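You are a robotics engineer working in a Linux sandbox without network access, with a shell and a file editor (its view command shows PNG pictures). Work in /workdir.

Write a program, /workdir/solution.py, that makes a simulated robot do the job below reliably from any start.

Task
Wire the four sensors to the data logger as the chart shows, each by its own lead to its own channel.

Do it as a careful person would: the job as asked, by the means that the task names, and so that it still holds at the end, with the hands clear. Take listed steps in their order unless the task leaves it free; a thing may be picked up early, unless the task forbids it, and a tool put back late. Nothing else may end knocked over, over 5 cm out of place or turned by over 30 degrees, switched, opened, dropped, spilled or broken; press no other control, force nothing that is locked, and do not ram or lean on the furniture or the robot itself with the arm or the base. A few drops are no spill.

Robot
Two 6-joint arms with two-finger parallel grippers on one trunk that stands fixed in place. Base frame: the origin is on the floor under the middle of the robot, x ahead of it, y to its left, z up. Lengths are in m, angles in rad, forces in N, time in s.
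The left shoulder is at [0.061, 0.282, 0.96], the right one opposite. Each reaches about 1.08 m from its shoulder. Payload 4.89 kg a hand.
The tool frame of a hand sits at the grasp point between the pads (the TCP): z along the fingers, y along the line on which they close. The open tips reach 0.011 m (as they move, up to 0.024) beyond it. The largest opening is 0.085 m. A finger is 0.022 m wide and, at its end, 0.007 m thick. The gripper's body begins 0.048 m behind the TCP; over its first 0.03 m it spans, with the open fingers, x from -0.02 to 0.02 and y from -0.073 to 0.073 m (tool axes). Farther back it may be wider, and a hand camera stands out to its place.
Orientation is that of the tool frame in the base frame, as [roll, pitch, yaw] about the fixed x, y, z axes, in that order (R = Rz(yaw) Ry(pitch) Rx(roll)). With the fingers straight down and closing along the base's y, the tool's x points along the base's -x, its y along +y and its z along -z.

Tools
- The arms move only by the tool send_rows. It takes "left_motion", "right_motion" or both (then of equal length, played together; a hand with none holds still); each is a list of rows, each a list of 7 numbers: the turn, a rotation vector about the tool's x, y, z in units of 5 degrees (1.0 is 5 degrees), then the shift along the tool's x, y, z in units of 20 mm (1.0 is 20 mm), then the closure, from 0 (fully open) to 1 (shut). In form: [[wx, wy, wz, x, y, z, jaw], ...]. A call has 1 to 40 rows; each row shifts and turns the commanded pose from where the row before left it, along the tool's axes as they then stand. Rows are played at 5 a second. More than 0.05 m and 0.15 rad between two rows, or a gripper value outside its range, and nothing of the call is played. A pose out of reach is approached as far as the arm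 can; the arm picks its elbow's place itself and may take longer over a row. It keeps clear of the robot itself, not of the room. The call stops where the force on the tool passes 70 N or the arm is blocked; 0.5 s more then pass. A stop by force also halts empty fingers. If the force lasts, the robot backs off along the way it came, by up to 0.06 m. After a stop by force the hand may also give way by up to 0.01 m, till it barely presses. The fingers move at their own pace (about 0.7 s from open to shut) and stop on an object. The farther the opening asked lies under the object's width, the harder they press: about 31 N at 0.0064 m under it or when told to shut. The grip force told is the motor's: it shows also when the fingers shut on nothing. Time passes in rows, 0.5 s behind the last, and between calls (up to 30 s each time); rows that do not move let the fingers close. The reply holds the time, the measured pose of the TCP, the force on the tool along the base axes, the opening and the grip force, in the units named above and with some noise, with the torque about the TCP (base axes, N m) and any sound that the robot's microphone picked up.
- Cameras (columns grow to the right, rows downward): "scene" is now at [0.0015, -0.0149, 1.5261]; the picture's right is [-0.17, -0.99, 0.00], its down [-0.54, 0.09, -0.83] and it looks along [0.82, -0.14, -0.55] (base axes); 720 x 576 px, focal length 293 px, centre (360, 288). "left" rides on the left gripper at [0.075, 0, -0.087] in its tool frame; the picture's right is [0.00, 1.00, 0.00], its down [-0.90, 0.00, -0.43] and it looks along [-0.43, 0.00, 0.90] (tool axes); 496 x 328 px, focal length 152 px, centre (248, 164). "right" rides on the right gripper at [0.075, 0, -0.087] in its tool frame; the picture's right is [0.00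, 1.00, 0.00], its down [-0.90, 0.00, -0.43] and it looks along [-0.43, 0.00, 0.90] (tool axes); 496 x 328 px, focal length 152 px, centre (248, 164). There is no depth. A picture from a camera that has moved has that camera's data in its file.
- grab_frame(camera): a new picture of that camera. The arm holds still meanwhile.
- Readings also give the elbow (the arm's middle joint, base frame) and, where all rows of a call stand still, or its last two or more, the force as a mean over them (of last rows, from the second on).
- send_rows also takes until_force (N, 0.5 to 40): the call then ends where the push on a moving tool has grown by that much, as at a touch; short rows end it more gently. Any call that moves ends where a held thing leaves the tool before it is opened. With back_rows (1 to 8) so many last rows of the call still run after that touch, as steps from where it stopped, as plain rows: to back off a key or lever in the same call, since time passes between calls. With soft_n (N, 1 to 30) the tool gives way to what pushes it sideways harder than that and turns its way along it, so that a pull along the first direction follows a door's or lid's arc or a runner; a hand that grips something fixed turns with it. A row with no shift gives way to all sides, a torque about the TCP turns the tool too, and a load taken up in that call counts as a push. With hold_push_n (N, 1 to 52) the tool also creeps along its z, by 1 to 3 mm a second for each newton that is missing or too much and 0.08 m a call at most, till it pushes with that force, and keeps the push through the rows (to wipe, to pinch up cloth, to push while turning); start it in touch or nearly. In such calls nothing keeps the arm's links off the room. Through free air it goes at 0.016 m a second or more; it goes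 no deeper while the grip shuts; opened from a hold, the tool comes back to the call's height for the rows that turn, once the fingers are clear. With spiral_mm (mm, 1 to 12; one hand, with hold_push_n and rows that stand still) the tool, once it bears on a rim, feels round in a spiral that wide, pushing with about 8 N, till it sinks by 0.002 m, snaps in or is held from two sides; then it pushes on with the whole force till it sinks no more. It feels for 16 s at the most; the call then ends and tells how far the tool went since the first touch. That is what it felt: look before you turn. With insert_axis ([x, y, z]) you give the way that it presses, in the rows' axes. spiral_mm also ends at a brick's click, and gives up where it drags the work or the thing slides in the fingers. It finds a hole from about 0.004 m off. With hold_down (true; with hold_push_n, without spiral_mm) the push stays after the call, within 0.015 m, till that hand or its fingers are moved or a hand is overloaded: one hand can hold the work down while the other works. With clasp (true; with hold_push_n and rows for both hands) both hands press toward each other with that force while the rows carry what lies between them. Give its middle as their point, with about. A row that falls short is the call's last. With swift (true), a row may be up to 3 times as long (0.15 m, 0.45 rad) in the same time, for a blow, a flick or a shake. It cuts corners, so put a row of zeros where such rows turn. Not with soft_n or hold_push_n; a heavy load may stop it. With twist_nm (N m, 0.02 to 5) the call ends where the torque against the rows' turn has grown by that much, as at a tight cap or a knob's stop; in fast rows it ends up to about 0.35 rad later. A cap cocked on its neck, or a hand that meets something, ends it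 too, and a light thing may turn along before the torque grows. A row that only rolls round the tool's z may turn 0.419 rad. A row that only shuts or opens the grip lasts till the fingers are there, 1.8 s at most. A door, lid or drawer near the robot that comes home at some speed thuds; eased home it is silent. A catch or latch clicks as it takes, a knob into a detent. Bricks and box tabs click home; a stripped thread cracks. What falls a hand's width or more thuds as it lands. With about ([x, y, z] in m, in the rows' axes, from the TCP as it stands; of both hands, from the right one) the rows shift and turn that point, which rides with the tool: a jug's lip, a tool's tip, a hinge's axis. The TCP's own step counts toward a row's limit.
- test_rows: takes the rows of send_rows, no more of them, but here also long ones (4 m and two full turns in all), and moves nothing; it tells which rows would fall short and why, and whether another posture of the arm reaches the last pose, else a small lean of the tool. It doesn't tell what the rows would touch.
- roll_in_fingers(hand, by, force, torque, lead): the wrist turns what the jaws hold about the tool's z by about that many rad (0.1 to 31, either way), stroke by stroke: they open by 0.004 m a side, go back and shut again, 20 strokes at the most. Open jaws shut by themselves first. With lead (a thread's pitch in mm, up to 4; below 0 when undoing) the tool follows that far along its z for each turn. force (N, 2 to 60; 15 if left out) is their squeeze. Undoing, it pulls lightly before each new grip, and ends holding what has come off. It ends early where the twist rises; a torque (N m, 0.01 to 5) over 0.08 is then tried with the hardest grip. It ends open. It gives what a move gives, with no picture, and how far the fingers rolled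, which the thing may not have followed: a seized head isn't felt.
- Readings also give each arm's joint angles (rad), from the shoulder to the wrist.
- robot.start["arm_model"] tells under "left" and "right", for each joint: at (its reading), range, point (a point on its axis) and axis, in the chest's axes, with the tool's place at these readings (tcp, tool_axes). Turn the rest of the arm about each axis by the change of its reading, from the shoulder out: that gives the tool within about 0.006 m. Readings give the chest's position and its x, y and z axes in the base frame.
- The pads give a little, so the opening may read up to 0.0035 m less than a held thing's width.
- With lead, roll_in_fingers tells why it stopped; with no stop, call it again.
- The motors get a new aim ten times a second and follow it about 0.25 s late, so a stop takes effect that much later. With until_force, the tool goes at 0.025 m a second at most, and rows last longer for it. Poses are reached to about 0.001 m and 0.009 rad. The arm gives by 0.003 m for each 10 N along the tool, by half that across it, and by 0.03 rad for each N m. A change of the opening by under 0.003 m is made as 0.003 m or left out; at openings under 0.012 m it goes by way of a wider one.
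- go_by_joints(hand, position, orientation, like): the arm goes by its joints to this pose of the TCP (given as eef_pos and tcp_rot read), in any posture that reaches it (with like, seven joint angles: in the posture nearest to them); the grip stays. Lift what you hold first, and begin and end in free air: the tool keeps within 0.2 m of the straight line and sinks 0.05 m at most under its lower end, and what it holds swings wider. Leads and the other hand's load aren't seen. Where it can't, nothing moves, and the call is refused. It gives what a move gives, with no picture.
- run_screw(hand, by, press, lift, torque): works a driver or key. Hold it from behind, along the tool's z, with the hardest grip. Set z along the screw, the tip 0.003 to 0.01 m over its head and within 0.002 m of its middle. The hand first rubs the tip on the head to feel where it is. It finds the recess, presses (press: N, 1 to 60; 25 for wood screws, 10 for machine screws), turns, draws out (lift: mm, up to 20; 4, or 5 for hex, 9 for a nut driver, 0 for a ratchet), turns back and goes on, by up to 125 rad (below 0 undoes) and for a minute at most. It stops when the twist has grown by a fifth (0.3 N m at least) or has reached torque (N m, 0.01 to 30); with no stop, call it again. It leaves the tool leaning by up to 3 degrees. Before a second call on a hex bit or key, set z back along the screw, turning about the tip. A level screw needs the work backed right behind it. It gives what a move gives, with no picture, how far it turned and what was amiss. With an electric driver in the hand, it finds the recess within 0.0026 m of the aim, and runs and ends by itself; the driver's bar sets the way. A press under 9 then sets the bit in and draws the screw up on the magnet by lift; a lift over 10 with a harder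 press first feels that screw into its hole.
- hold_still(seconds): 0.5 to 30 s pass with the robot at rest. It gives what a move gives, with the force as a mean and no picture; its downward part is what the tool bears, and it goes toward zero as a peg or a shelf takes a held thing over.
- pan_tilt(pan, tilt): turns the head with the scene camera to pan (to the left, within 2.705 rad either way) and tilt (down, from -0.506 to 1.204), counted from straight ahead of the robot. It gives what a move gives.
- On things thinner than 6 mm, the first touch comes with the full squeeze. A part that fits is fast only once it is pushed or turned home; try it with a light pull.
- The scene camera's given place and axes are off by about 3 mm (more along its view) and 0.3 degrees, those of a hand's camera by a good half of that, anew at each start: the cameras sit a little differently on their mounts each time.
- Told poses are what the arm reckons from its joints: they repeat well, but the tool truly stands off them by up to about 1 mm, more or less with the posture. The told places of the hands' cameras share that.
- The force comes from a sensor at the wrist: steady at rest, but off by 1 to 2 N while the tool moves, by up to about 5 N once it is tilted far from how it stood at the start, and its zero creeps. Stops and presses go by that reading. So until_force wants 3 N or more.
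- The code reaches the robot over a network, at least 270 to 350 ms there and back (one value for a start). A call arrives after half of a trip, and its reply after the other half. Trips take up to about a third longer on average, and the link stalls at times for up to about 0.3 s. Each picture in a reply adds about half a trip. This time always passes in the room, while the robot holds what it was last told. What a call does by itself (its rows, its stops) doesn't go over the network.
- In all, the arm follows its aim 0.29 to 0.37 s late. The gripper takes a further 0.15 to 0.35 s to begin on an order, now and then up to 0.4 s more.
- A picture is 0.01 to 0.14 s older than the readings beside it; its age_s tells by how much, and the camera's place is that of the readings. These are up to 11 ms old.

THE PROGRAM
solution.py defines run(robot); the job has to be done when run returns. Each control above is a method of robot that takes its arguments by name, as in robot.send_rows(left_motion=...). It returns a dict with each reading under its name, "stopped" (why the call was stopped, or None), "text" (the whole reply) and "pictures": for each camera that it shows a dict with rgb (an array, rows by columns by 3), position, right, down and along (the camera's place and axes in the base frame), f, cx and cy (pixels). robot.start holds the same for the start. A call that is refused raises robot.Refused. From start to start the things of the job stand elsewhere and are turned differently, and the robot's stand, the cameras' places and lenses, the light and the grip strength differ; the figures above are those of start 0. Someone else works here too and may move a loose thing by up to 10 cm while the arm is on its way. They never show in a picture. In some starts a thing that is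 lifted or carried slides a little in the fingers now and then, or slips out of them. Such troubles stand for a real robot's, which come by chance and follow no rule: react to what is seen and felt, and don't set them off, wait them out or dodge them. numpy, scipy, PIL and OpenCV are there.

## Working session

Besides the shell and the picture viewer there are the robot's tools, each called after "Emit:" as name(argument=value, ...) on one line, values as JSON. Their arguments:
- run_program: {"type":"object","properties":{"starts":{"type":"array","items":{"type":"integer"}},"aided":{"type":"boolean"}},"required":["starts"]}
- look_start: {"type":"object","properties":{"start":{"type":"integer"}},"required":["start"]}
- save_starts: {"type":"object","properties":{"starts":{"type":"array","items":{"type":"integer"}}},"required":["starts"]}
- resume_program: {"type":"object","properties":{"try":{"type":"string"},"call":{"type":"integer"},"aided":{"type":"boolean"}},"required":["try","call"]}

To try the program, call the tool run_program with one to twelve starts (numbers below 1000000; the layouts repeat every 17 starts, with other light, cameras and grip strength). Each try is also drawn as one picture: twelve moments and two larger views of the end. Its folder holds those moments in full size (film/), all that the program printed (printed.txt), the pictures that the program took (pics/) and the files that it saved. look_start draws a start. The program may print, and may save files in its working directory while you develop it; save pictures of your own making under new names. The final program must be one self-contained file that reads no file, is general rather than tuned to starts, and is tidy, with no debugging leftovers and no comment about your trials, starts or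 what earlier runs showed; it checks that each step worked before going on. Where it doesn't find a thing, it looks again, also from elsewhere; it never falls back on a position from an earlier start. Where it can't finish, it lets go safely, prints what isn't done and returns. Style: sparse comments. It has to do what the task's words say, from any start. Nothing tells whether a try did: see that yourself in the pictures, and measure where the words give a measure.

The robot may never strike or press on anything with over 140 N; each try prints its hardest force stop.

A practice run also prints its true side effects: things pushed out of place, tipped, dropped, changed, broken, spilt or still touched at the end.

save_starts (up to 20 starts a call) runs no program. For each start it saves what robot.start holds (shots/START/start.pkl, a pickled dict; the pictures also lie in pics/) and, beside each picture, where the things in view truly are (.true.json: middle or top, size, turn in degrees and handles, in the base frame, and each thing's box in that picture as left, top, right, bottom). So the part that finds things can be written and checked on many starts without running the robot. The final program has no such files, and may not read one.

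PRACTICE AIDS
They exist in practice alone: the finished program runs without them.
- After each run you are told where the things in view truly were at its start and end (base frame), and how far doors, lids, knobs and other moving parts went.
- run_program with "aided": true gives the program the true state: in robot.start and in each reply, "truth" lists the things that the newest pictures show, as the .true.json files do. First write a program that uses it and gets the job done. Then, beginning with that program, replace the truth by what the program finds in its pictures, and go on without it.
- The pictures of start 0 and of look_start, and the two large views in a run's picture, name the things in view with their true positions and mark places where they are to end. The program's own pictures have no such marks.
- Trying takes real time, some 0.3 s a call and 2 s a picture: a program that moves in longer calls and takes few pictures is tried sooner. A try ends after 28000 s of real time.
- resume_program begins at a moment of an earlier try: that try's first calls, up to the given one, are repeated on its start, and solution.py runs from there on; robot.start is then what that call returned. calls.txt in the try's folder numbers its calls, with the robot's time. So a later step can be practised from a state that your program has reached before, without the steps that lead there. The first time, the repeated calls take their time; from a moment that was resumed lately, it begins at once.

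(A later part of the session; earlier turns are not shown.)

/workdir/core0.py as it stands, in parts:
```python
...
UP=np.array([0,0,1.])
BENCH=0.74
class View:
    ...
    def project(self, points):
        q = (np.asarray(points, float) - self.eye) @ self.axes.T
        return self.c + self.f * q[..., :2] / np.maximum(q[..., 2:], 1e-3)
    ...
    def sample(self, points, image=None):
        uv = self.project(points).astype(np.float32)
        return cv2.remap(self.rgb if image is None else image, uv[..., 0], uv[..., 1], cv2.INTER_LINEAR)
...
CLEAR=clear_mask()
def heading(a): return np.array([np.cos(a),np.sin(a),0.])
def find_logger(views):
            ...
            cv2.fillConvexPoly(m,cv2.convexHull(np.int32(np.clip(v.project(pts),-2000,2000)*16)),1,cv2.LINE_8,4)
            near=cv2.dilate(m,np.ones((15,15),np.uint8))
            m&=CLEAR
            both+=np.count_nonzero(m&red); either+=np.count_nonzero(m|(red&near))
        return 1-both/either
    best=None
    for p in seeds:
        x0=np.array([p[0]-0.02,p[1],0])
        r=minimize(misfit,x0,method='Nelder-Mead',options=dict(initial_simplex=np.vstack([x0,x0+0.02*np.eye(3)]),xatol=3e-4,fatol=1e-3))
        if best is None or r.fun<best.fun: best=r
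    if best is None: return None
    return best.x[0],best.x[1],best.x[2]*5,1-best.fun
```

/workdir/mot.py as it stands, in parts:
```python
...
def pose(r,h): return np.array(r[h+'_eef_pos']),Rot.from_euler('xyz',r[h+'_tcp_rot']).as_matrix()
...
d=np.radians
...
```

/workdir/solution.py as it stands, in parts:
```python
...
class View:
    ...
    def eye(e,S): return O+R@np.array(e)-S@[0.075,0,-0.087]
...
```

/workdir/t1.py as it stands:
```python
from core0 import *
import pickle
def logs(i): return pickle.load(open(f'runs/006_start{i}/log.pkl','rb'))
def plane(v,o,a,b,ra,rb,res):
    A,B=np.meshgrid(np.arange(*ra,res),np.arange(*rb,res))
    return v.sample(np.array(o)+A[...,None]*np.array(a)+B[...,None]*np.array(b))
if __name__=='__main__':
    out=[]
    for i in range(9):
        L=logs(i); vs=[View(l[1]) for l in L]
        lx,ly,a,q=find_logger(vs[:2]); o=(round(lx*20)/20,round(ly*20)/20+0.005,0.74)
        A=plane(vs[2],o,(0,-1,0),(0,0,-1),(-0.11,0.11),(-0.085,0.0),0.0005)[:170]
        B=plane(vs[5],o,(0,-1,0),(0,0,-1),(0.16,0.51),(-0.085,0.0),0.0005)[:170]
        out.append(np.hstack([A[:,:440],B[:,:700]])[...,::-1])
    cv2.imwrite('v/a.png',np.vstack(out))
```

View /workdir/v/a.png

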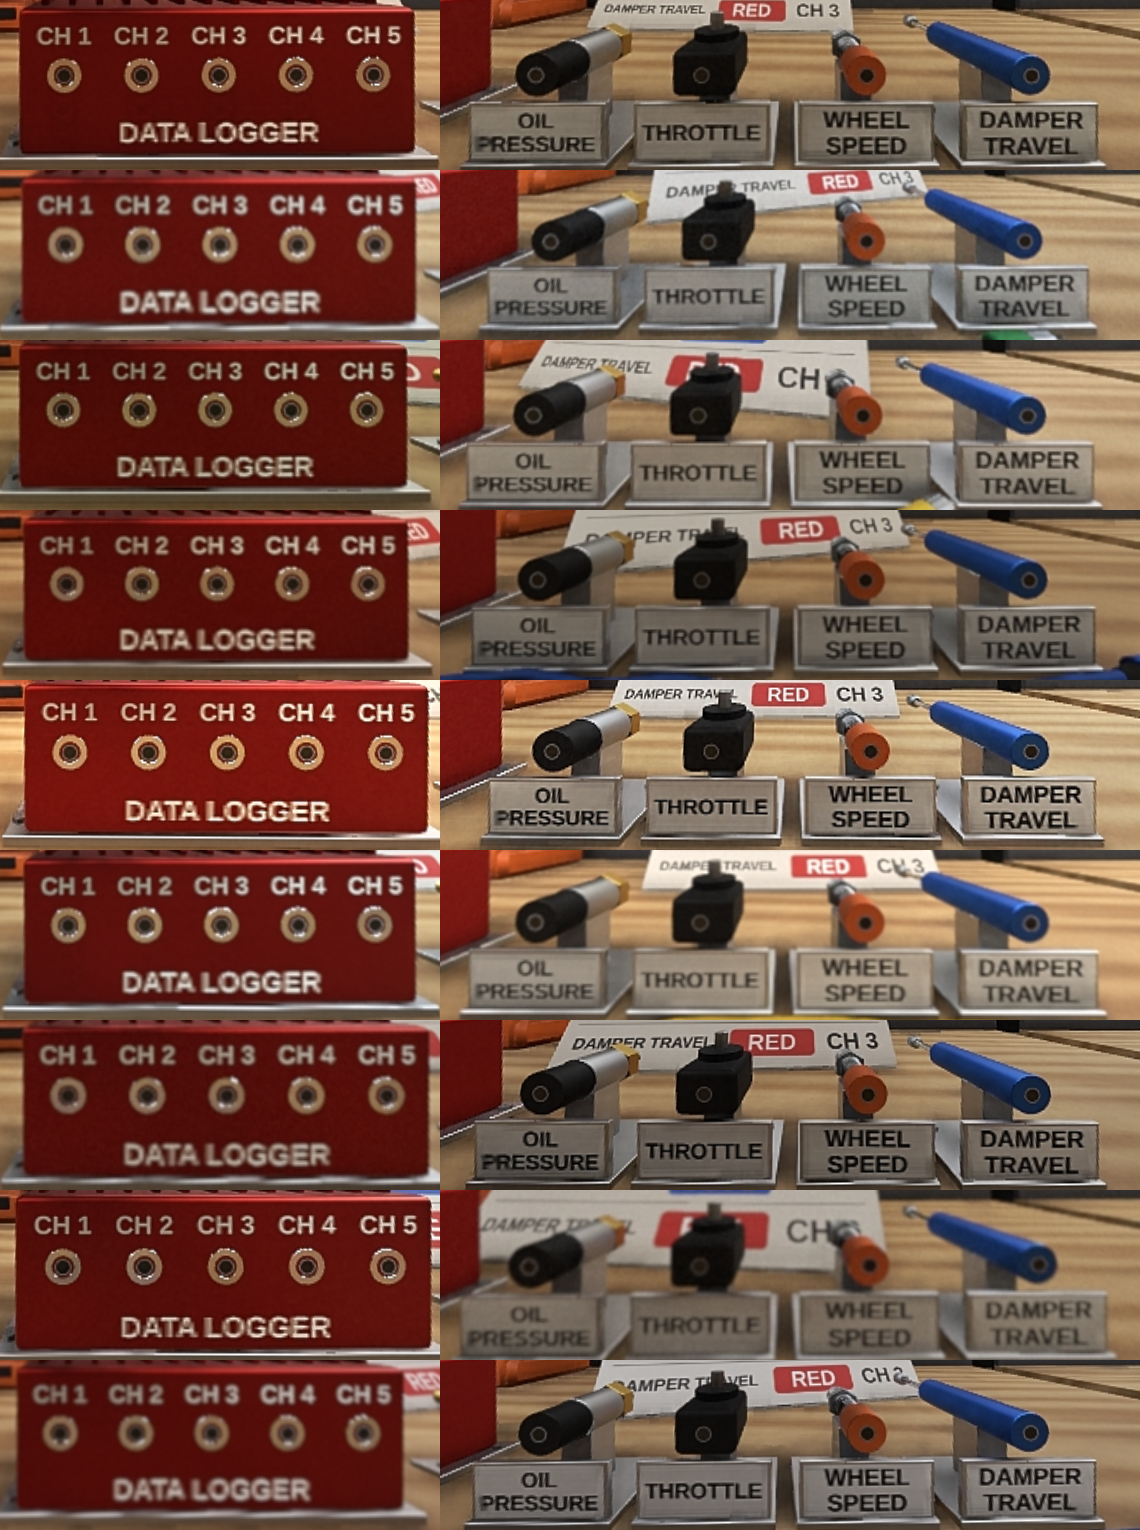

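```bash
cd /workdir; cat > t2.py <<'EOF'
from t1 import *
from mot import pose
out=[]
for i,k in [(0,0),(7,10),(8,10),(4,10)]:
    L=logs(i); h,pic,tr,r=L[k]; v=View(pic); p,R=pose(r,h)
    print(i,h,R.T@(v.eye-p),(v.axes@R).round(4).tolist(),r[h+'_opening'])
    s=6;x0,y0,x1,y1=118,175,378,280
    im=cv2.resize(v.rgb[y0:y1,x0:x1],None,fx=s,fy=s,interpolation=cv2.INTER_CUBIC)[...,::-1]
    im=np.ascontiguousarray((255*(im/255.)**0.7).astype(np.uint8))
    for sg in (1,-1):
        P=np.array([(0.011,0.0495,-0.026),(0.011,0.0495,0.011),(0.011,0.0425,0.011),(-0.011,0.0425,0.011),(-0.011,0.0425,-0.026)])*[1,sg,1]
        uv=(v.project(p+P@R.T)+0.5-[x0,y0])*s
        cv2.polylines(im,[np.int32(uv)],False,(0,255,0),1)
    out.append(im)
cv2.imwrite('v/a.png',np.vstack([out[0],out[1][:420],out[2][:420]]))
EOF
python3 t2.py; python3 -c "import PIL; print(PIL.__version__)"
```

```text
0 left [ 0.07466487  0.00030007 -0.08691673] [[0.0015, 1.0, 0.0002], [-0.902, 0.0014, -0.4317], [-0.4317, 0.0005, 0.902]] 0.0851
7 left [ 0.07579236  0.00109733 -0.08714863] [[0.0022, 1.0, -0.0006], [-0.9026, 0.0017, -0.4304], [-0.4304, 0.0015, 0.9026]] 0.0851
8 left [ 0.07443055  0.00084058 -0.08688894] [[0.0007, 1.0, 0.0006], [-0.9018, 0.0008, -0.4321], [-0.4321, -0.0002, 0.9018]] 0.0851
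4 left [ 0.07605064  0.00054939 -0.08656753] [[0.0, 1.0, -0.0006], [-0.9024, -0.0003, -0.4308], [-0.4308, 0.0006, 0.9024]] 0.0853
12.3.0
```

View /workdir/v/a.png

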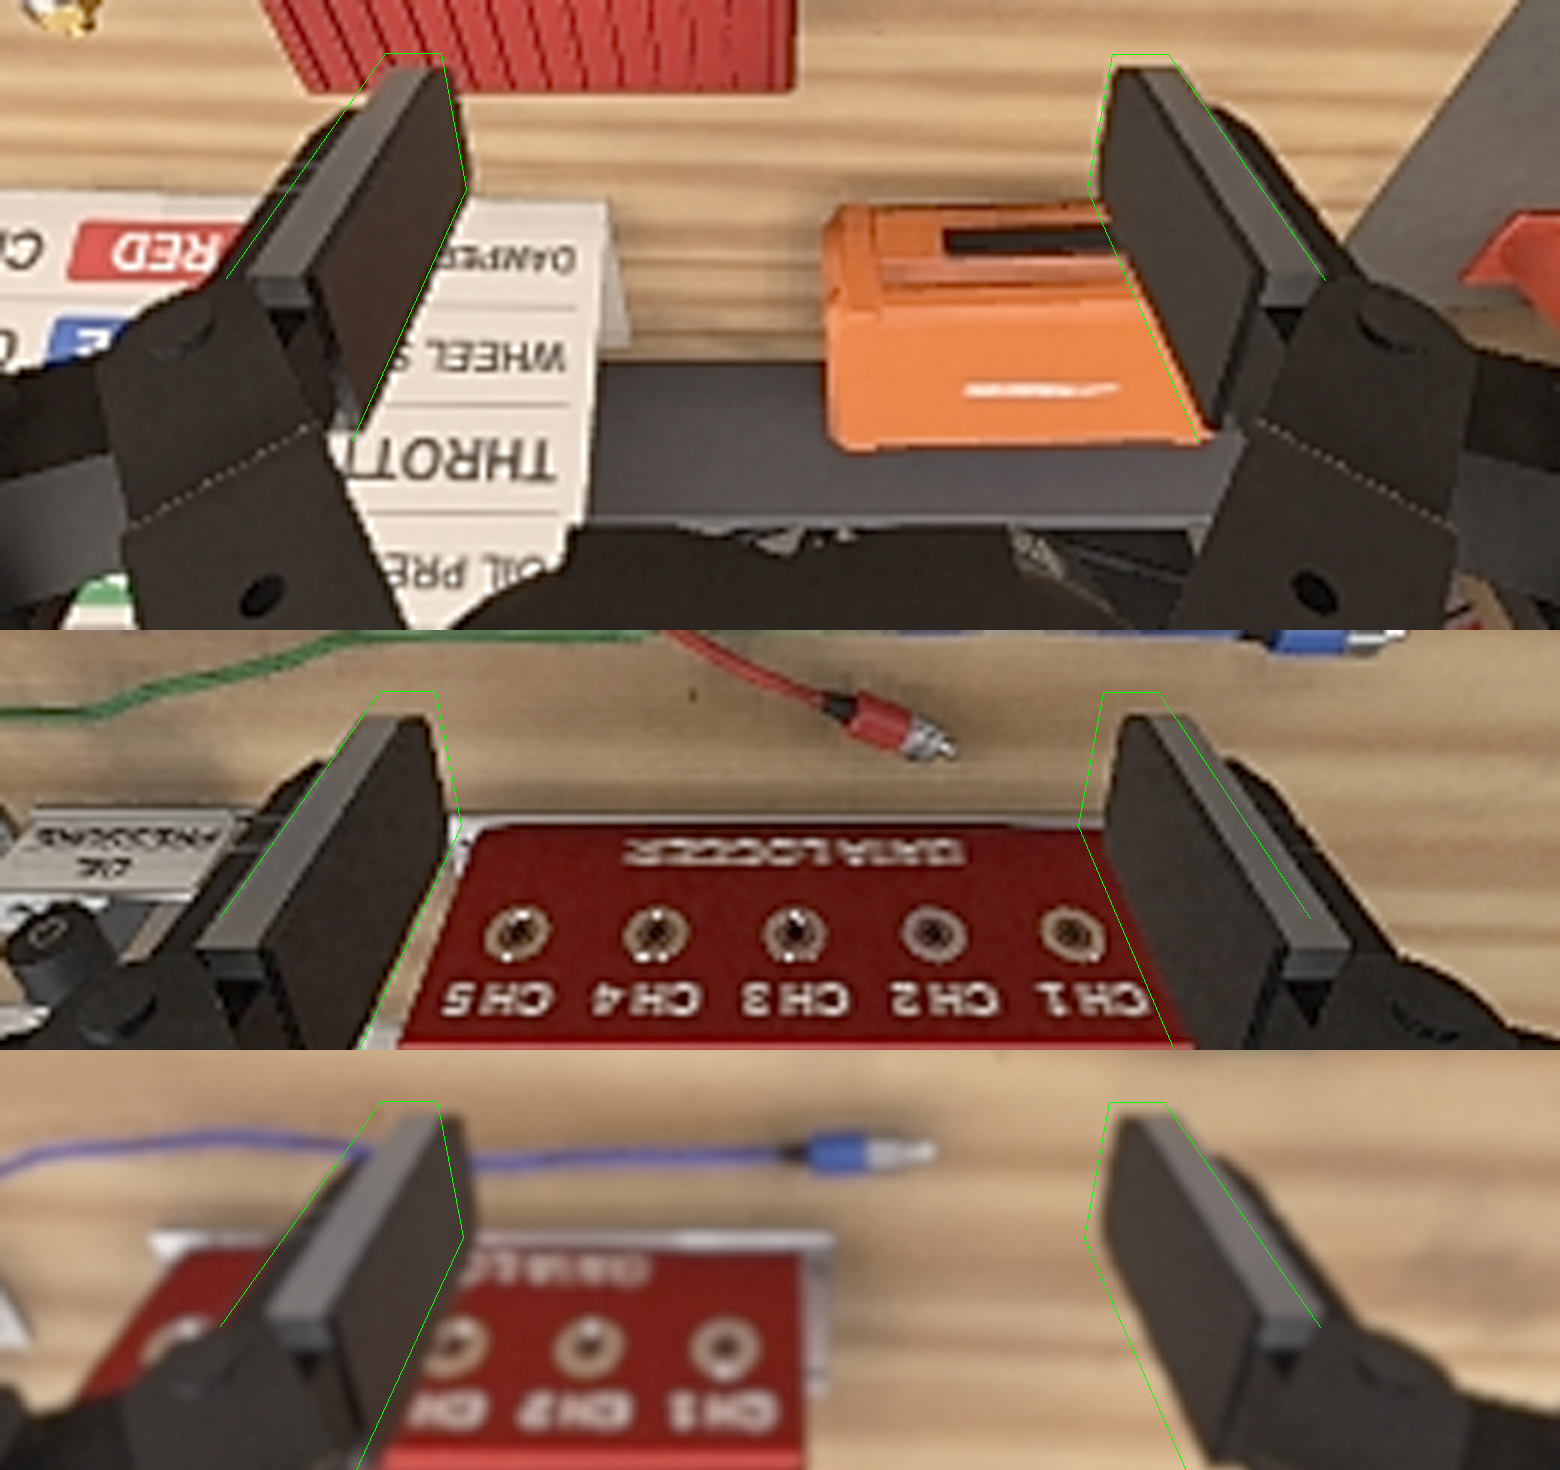

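```bash
cd /workdir; cat > t3.py <<'EOF'
from t1 import *
from scipy.ndimage import map_coordinates
EYE=np.array([0.075,0,-0.087]); t=np.arctan2(0.431,0.9023)
CAM=np.array([[0,1,0],[-np.cos(t),0,-np.sin(t)],[-np.sin(t),0,np.cos(t)]])
def edges(m):
    zt,yi,yo,yb=m
    E=[((0.011,yi+0.0055,zt),(0.011,yi+0.001,zt),8),((0.009,yi,zt),(-0.009,yi,zt),12),((-0.011,yi,zt-0.003),(-0.011,yi,zt-0.03),14),
       ((0.0,yb,zt-0.022),(0.0,yo,zt-0.002),14)]
    P=[];N=[];K=[]
    for k,(a,b,n) in enumerate(E):
        for sg in (1,-1):
            p=np.linspace(a,b,n)*[1,sg,1]; uv=pr(p,np.zeros(3)); d=uv[-1]-uv[0]; d/=np.linalg.norm(d)
            P.append(p);N.append(np.tile(np.array([-d[1],d[0]])*sg,(n,1)));K+= [k]*n
    return np.vstack(P),np.vstack(N),np.array(K)
def pr(P,dl):
    q=(P-EYE-dl[...,None,:])@CAM.T
    return np.array([247.5,163.5])+152.5*q[...,:2]/q[...,2:]
def grads(pics):
    g=np.mean([p.astype(np.float32).mean(2) for p in pics],0)
    g=cv2.GaussianBlur(g,(0,0),0.8); gy,gx=np.gradient(g); return g,gx,gy
def score(G,P,N,dl):
    uv=pr(P,dl); c=[uv[...,1],uv[...,0]]
    return (map_coordinates(G[1],c,order=1)*N[:,0]+map_coordinates(G[2],c,order=1)*N[:,1]).mean(-1)
def fit(G,P,N):
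    g=np.linspace(-0.007,0.007,15); D=np.stack(np.meshgrid(g,g,g),-1).reshape(-1,3)
    x0=D[np.argmax(score(G,P,N,D))]
    r=minimize(lambda x:-score(G,P,N,x),x0,method='Nelder-Mead',options=dict(initial_simplex=np.vstack([x0,x0+0.0005*np.eye(3)]),xatol=1e-5,fatol=1e-3))
    return r.x,-r.fun
if __name__=='__main__':
    Gs=[]
    for i in range(9):
        L=logs(i)
        for h in('left','right'): Gs.append(grads([l[1]['rgb'] for l in L if l[0]==h]))
    P,N,K=edges((0.009,0.0425,0.055,0.057))
    P,N,K=P[K<3],N[K<3],K[K<3]
    D=np.array([fit(G,P,N)[0] for G in Gs]); print((D@CAM.T*1000).round(1)); print(D.mean(0),(D@CAM.T).std(0))
    s=6;x0,y0,x1,y1=248,175,378,280; out=[]
    P,N,K=edges((0.009,0.0425,0.055,0.057))
    for j in (0,3,14,16):
        im=cv2.cvtColor(np.uint8(np.clip(cv2.resize(Gs[j][0][y0:y1,x0:x1],None,fx=s,fy=s,interpolation=cv2.INTER_CUBIC)*1.6,0,255)),cv2.COLOR_GRAY2BGR)
        for uv,n in zip((pr(P,D[j])+0.5-[x0,y0])*s,N): cv2.circle(im,tuple(np.int32(uv)),2,(0,255,0),-1); cv2.line(im,tuple(np.int32(uv)),tuple(np.int32(uv+8*n)),(0,0,255))
        out.append(im[:500,200:750])
    cv2.imwrite('v/a.png',np.vstack([np.hstack(out[:2]),np.hstack(out[2:])]))
EOF
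python3 t3.py
```

```text
[[-0.4  0.1 -2. ]
 [-0.1 -1.   0.1]
 [-0.7  1.3 -1.2]
 [ 0.5 -0.2 -3.1]
 [ 0.2 -2.6 -3.7]
 [-2.   0.3 -0.7]
 [ 1.  -0.1 -4.2]
 [-1.5 -1.9  0.2]
 [ 1.7 -1.2 -0. ]
 [ 1.7 -1.1 -4.6]
 [ 1.   0.  -1.8]
 [-1.9 -1.7  1.5]
 [ 1.6 -0.2  1.9]
 [-0.3 -0.6 -0.8]
 [ 0.9 -1.4  3.5]
 [-0.8 -1.5  3.3]
 [-1.2  0.7 -2.3]
 [ 0.3 -0.5 -0.4]]
[ 9.23238491e-04  5.80078013e-07 -4.40397098e-04] [0.0011665  0.00096086 0.00229334]
```

View /workdir/v/a.png

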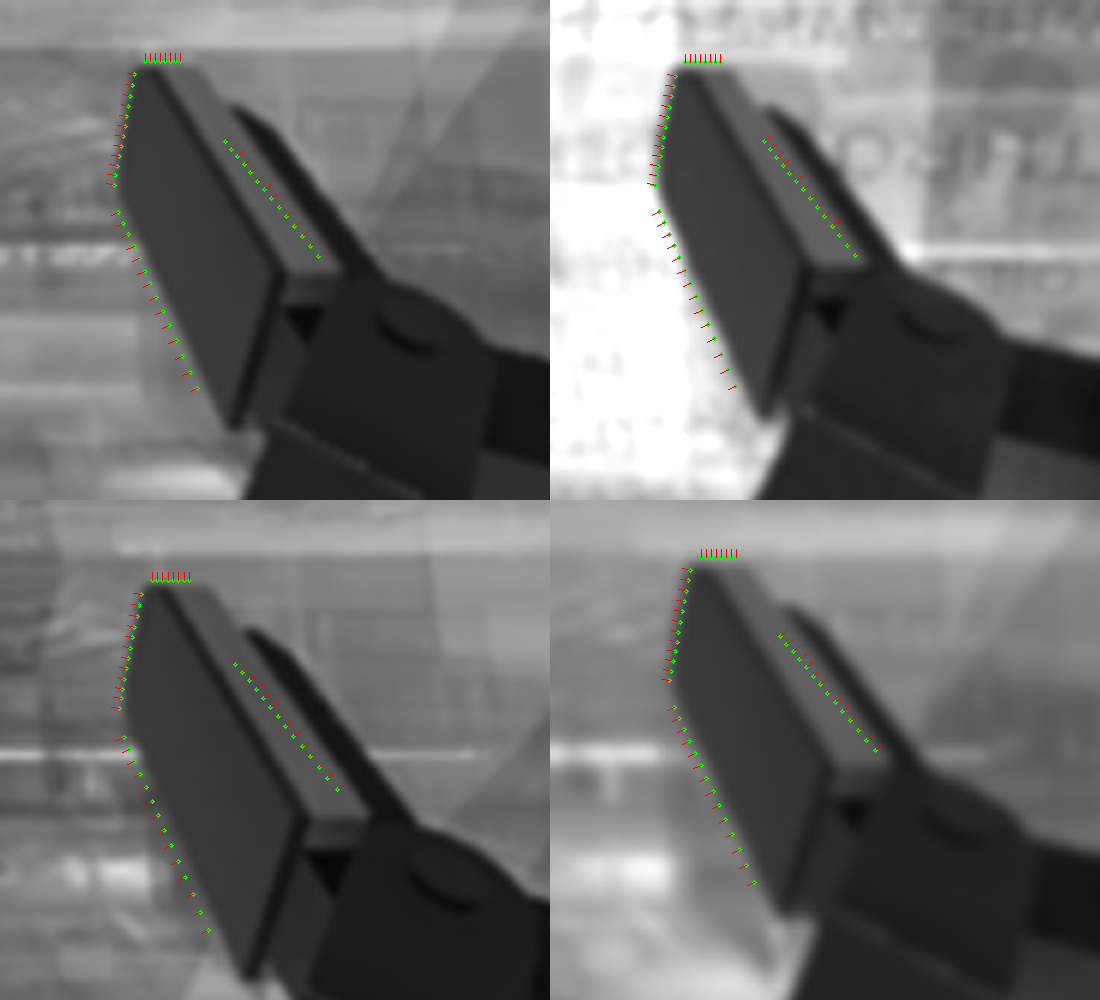

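```bash
cd /workdir; cat > t4.py <<'EOF'
from t3 import *
import time
def annuli(res,radii):
    n=int(radii[-1]/res)+1; y,x=np.mgrid[-n:n+1,-n:n+1]*res; r=np.hypot(x,y)
    ks=[np.clip(1-abs(r-q)/(radii[1]-radii[0]),0,1).astype(np.float32) for q in radii]
    return [k/k.sum() for k in ks]
def round_map(img,ks):
    img=np.sqrt(img.astype(np.float32))
    m=np.array([cv2.filter2D(img,-1,k) for k in ks])
    mean=m.mean(0); tot=cv2.filter2D(img*img,-1,sum(ks)/len(ks))-mean**2
    between=((m-mean)**2).mean(0).sum(-1)
    return between/(tot.sum(-1)+0.15)
def roundness(views,P,side,radius):
    r=np.linspace(0.001,radius,14)[:,None,None]; a=np.linspace(0,2*np.pi,32,endpoint=False)[None,:,None]
    pts=P+r*(np.cos(a)*side+np.sin(a)*UP); s=0
    for v in views:
        uv=v.project(pts); c=np.stack([map_coordinates(v.soft[...,k],[uv[...,1],uv[...,0]],order=1,mode='nearest') for k in range(3)],-1)
        s+=c.mean(1).var(0).sum()/(c.reshape(-1,3).var(0).sum()+0.15)
    return s/len(views)
def sockets(views,O,a,span,count,gap,radius):
    fwd,side=heading(a),heading(a+np.pi/2); res=0.001
    ys=np.arange(span[0],span[1],res); zs=np.arange(0.048-0.024,0.048+0.024,res); xs=np.arange(-0.024,0.0241,0.003)
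    ks=annuli(res,np.arange(0.0,radius+1e-6,0.001)); vol=[]
    for x in xs:
        pts=O+x*fwd+ys[None,:,None]*side+zs[:,None,None]*UP
        vol.append(np.mean([round_map(v.sample(pts),ks) for v in views],0))
    vol=np.array(vol); vol[:,:12]=0; vol[:,-12:]=0; out=[]
    for v in views: v.soft=np.sqrt(cv2.GaussianBlur(v.rgb.astype(np.float32),(0,0),0.6))
    for _ in range(count):
        i,j,k=np.unravel_index(vol.argmax(),vol.shape); vol[:,:,abs(ys-ys[k])<gap]=0
        x0=O+xs[i]*fwd+ys[k]*side+zs[j]*UP
        r=minimize(lambda p:-roundness(views,p,side,radius),x0,method='Nelder-Mead',options=dict(initial_simplex=np.vstack([x0,x0+0.001*np.eye(3)]),xatol=5e-5,fatol=1e-3))
        out.append((*r.x,-r.fun))
    return np.array(sorted(out,key=lambda p:-np.dot(p[:3],side)))
if __name__=='__main__':
    P,N,K=edges((0.009,0.0425,0.055,0.057)); P,N=P[K<3],N[K<3]
    np.set_printoptions(suppress=True,linewidth=200)
    for i in range(9):
        L=logs(i); vs=[View(l[1]) for l in L]
        lx,ly,a,q=find_logger(vs[:2]); O=np.array([lx,ly,BENCH])
        for h,idx,span,n,gap,rad in(('left',(2,4,6),(-0.12,0.12),5,0.03,0.011),('right',(3,5,7),(-0.52,-0.14),4,0.05,0.008)):
            dl,s=fit(grads([l[1]['rgb'] for l in L if l[0]==h]),P,N)
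            t0=time.time(); S=sockets([vs[k] for k in idx],O,a,span,n,gap,rad)
            sh=(CAM@dl)@vs[idx[0]].axes; g=np.array([round(lx*20)/20,round(ly*20)/20,0.74])
            C=S[:,:3]-g
            print(i,h[0],'raw',(C.mean(0)*1e3).round(1),'cor',((C.mean(0)+sh)*1e3).round(1),'dx',((C[:,0]-C[:,0].mean())*1e3).round(1),'dy',(np.diff(C[:,1])*1e3).round(1),'dz',((C[:,2]-C[:,2].mean())*1e3).round(1),S[:,3].round(2),round(time.time()-t0,1))
EOF
python3 t4.py | sort -k2,2 -s
```

```text
0 l raw [ 1.3  5.3 47.1] cor [-0.6  4.9 47.5] dx [ 0.1  0.  -0.  -0.1  0. ] dy [-39.1 -39.  -39.  -39.1] dz [-0.2 -0.1  0.   0.1  0.2] [0.91 0.92 0.92 0.91 0.91] 2.5
1 l raw [ 1.   4.8 47.7] cor [-0.   4.1 49.1] dx [ 0.3  0.2  0.1 -0.2 -0.4] dy [-39.  -38.9 -38.8 -38.8] dz [-0.3 -0.1  0.   0.1  0.3] [0.91 0.9  0.9  0.9  0.9 ] 2.5
2 l raw [ 3.3  5.9 48.8] cor [-0.8  6.1 46.9] dx [-0.2 -0.  -0.   0.1  0.1] dy [-39. -39. -39. -39.] dz [ 0.   0.1  0.  -0.1 -0. ] [0.92 0.91 0.93 0.92 0.92] 2.6
3 l raw [ 5.   4.5 46.7] cor [ 0.8  5.5 47.3] dx [ 0.7  0.5 -0.1 -0.4 -0.8] dy [-39.2 -39.  -38.9 -38.7] dz [-0.4 -0.2  0.   0.2  0.5] [0.89 0.89 0.91 0.9  0.87] 2.5
4 l raw [-1.2  2.3 49.6] cor [-1.4  4.  48.4] dx [ 0.5  0.3  0.  -0.3 -0.4] dy [-39.  -39.  -38.9 -39. ] dz [ 0. -0. -0.  0.  0.] [0.92 0.94 0.95 0.94 0.94] 2.6
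5 l raw [ 1.6  3.4 47.1] cor [-0.2  4.4 47.4] dx [ 0.1  0.1  0.  -0.1 -0. ] dy [-38.9 -38.9 -38.8 -39.1] dz [-0.2 -0.1 -0.   0.1  0.2] [0.91 0.88 0.89 0.88 0.87] 2.5
6 l raw [-2.   2.9 48.5] cor [-0.2  4.6 48. ] dx [ 1.1  0.5 -0.1 -0.6 -1. ] dy [-39.3 -39.1 -38.7 -38.7] dz [-0.5 -0.1  0.   0.2  0.4] [0.89 0.89 0.89 0.92 0.9 ] 2.4
7 l raw [-5.   5.1 49.2] cor [-1.8  5.9 47.3] dx [-0.3 -0.1 -0.1  0.1  0.3] dy [-39.  -39.1 -39.  -39.1] dz [ 0.  -0.   0.1 -0.  -0. ] [0.9  0.9  0.91 0.92 0.91] 2.3
8 l raw [ 3.5  7.7 47.6] cor [ 1.4  6.4 48.6] dx [ 0.   0.1  0.  -0.1 -0.2] dy [-39.  -39.  -39.  -38.9] dz [-0.   0.   0.  -0.   0.1] [0.91 0.9  0.9  0.91 0.9 ] 2.3
0 r raw [  -1.1 -327.    47.8] cor [  -1.1 -327.1   46.8] dx [-0.3 -0.2  0.1  0.3] dy [-81.8 -81.9 -82.1] dz [ 0.2  0.2 -0.1 -0.3] [0.81 0.92 0.96 0.79] 2.0
1 r raw [  10.6 -325.8   44.6] cor [   7.4 -325.4   45. ] dx [19.6 -6.5 -6.6 -6.5] dy [-92.2 -82.  -82.1] dz [-8.7  2.7  3.   2.9] [0.53 0.93 0.96 0.68] 2.0
2 r raw [  -0.8 -325.3   47.7] cor [  -1.5 -327.3   48.2] dx [-0.1 -0.1  0.   0.1] dy [-82.  -81.9 -82. ] dz [ 0.2  0.1 -0.1 -0.2] [0.82 0.94 0.97 0.87] 2.0
3 r raw [   6.6 -324.3   47.2] cor [   6.5 -325.8   45.3] dx [19.3 -6.7 -6.5 -6.2] dy [-91.4 -82.1 -82.2] dz [-8.1  2.9  2.7  2.5] [0.52 0.94 0.97 0.76] 2.0
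4 r raw [   9.7 -329.9   50.7] cor [   5.  -328.2   50.4] dx [-5.8 19.4 -6.6 -7. ] dy [-81.2 -83.1 -81.8] dz [-3.1  8.4 -2.8 -2.6] [0.91 0.46 0.97 0.92] 2.0
5 r raw [  -1.3 -326.2   49.3] cor [  -0.1 -328.1   47.3] dx [ 0.2 -0.  -0.2 -0. ] dy [-81.9 -81.8 -81.7] dz [ 0.1  0.1  0.1 -0.3] [0.83 0.93 0.96 0.73] 1.8
6 r raw [   0.1 -327.7   47.9] cor [  -0.8 -328.1   47.5] dx [ 0.1  0.4  0.  -0.5] dy [-81.9 -82.1 -81.7] dz [ 0.2 -0.  -0.1 -0.1] [0.64 0.92 0.97 0.8 ] 1.8
7 r raw [  -4.4 -327.1   49.1] cor [  -1.4 -327.9   47.1] dx [-0.6 -0.1  0.5  0.2] dy [-81.7 -82.2 -81.7] dz [-0.3 -0.2 -0.   0.5] [0.76 0.91 0.95 0.73] 1.9
8 r raw [   6.3 -325.5   45.7] cor [   5.8 -325.2   45.2] dx [18.6 -6.7 -6.1 -5.9] dy [-90.2 -82.  -82.2] dz [-8.3  2.8  2.7  2.8] [0.51 0.91 0.96 0.69] 1.8
```

```bash
cd /workdir; cat > t5.py <<'EOF'
from t1 import *
np.set_printoptions(suppress=True,linewidth=200,precision=2)
pts={c:[] for c in('red','green','blue','yellow','wood')}
for i in range(9):
    L=logs(i)
    for k in (0,1,8,10,11):
        h,pic,tr,r=L[k]; v=View(pic)
        X,Y=np.meshgrid(np.arange(0.64,0.84,0.004),v.eye[1]+np.arange(-0.15,0.15,0.004)); W=v.sample(np.stack([X,Y,0*X+0.74],-1)).reshape(-1,3).astype(float)
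        W=W[W.sum(1)>0]; w=np.median(W,0)
        pts['wood']+=list(W[::5]/w)
        if k in(0,1): print(i,h,w,end='; ')
        for t in (tr if isinstance(tr,list) else tr['things']):
            if 'plug' in t['name']:
                c=np.array(t['centre']); c[1]-=0.005*np.sign(c[1]); uv=v.project(c)
                if 5<uv[0]<490 and 5<uv[1]<320 and CLEAR[int(uv[1]),int(uv[0])]:
                    pts[t['name'].split()[0]].append(v.sample(c[None,None])[0,0]/w)
im=np.full((800,800,3),255,np.uint8)
for c,col in zip(pts,[(0,0,255),(0,160,0),(255,0,0),(0,200,220),(90,90,90)]):
    P=np.array(pts[c]); print('\n',c,np.percentile(P,[5,50,95],axis=0).tolist().__repr__()[:0],np.percentile(P,[5,50,95],axis=0).round(2).tolist(),end='')
    l=np.log(P+0.05); a=l[:,0]-l[:,1]; b=l[:,2]-l[:,1]
    for x,y in zip(a,b): cv2.circle(im,(int(400+x*200),int(400-y*200)),1 if c=='wood' else 3,col,-1)
for k in range(9): cv2.line(im,(k*100,0),(k*100,800),(200,200,200)); cv2.line(im,(0,k*100),(800,k*100),(200,200,200))
cv2.imwrite('v/a.png',im)
EOF
python3 t5.py
```

```text
0 left [180. 129.  84.]; 0 right [166. 126.  86.]; 1 left [173. 141.  99.]; 1 right [148. 120.  88.]; 2 left [155. 127.  80.]; 2 right [172. 135.  94.]; 3 left [168. 125.  81.]; 3 right [149. 113.  75.]; 4 left [217. 165. 109.]; 4 right [173. 140.  99.]; 5 left [174. 144. 100.]; 5 right [176. 135.  94.]; 6 left [164. 130.  90.]; 6 right [147. 113.  79.]; 7 left [172. 134.  93.]; 7 right [152. 117.  80.]; 8 left [169. 131.  93.]; 8 right [159. 125.  89.]; 
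 red  [[0.67, 0.28, 0.36], [1.07, 0.48, 0.64], [1.17, 0.6, 0.81]]
 green  [[0.15, 0.28, 0.24], [0.39, 0.91, 0.8], [0.48, 1.1, 0.97]]
 blue  [[0.12, 0.22, 0.62], [0.34, 0.58, 1.57], [0.42, 0.75, 1.89]]
 yellow  [[0.88, 0.9, 0.46], [1.22, 1.33, 0.74], [1.33, 1.48, 0.89]]
 wood  [[0.57, 0.65, 0.67], [1.0, 1.0, 1.0], [1.16, 1.24, 1.29]]
```

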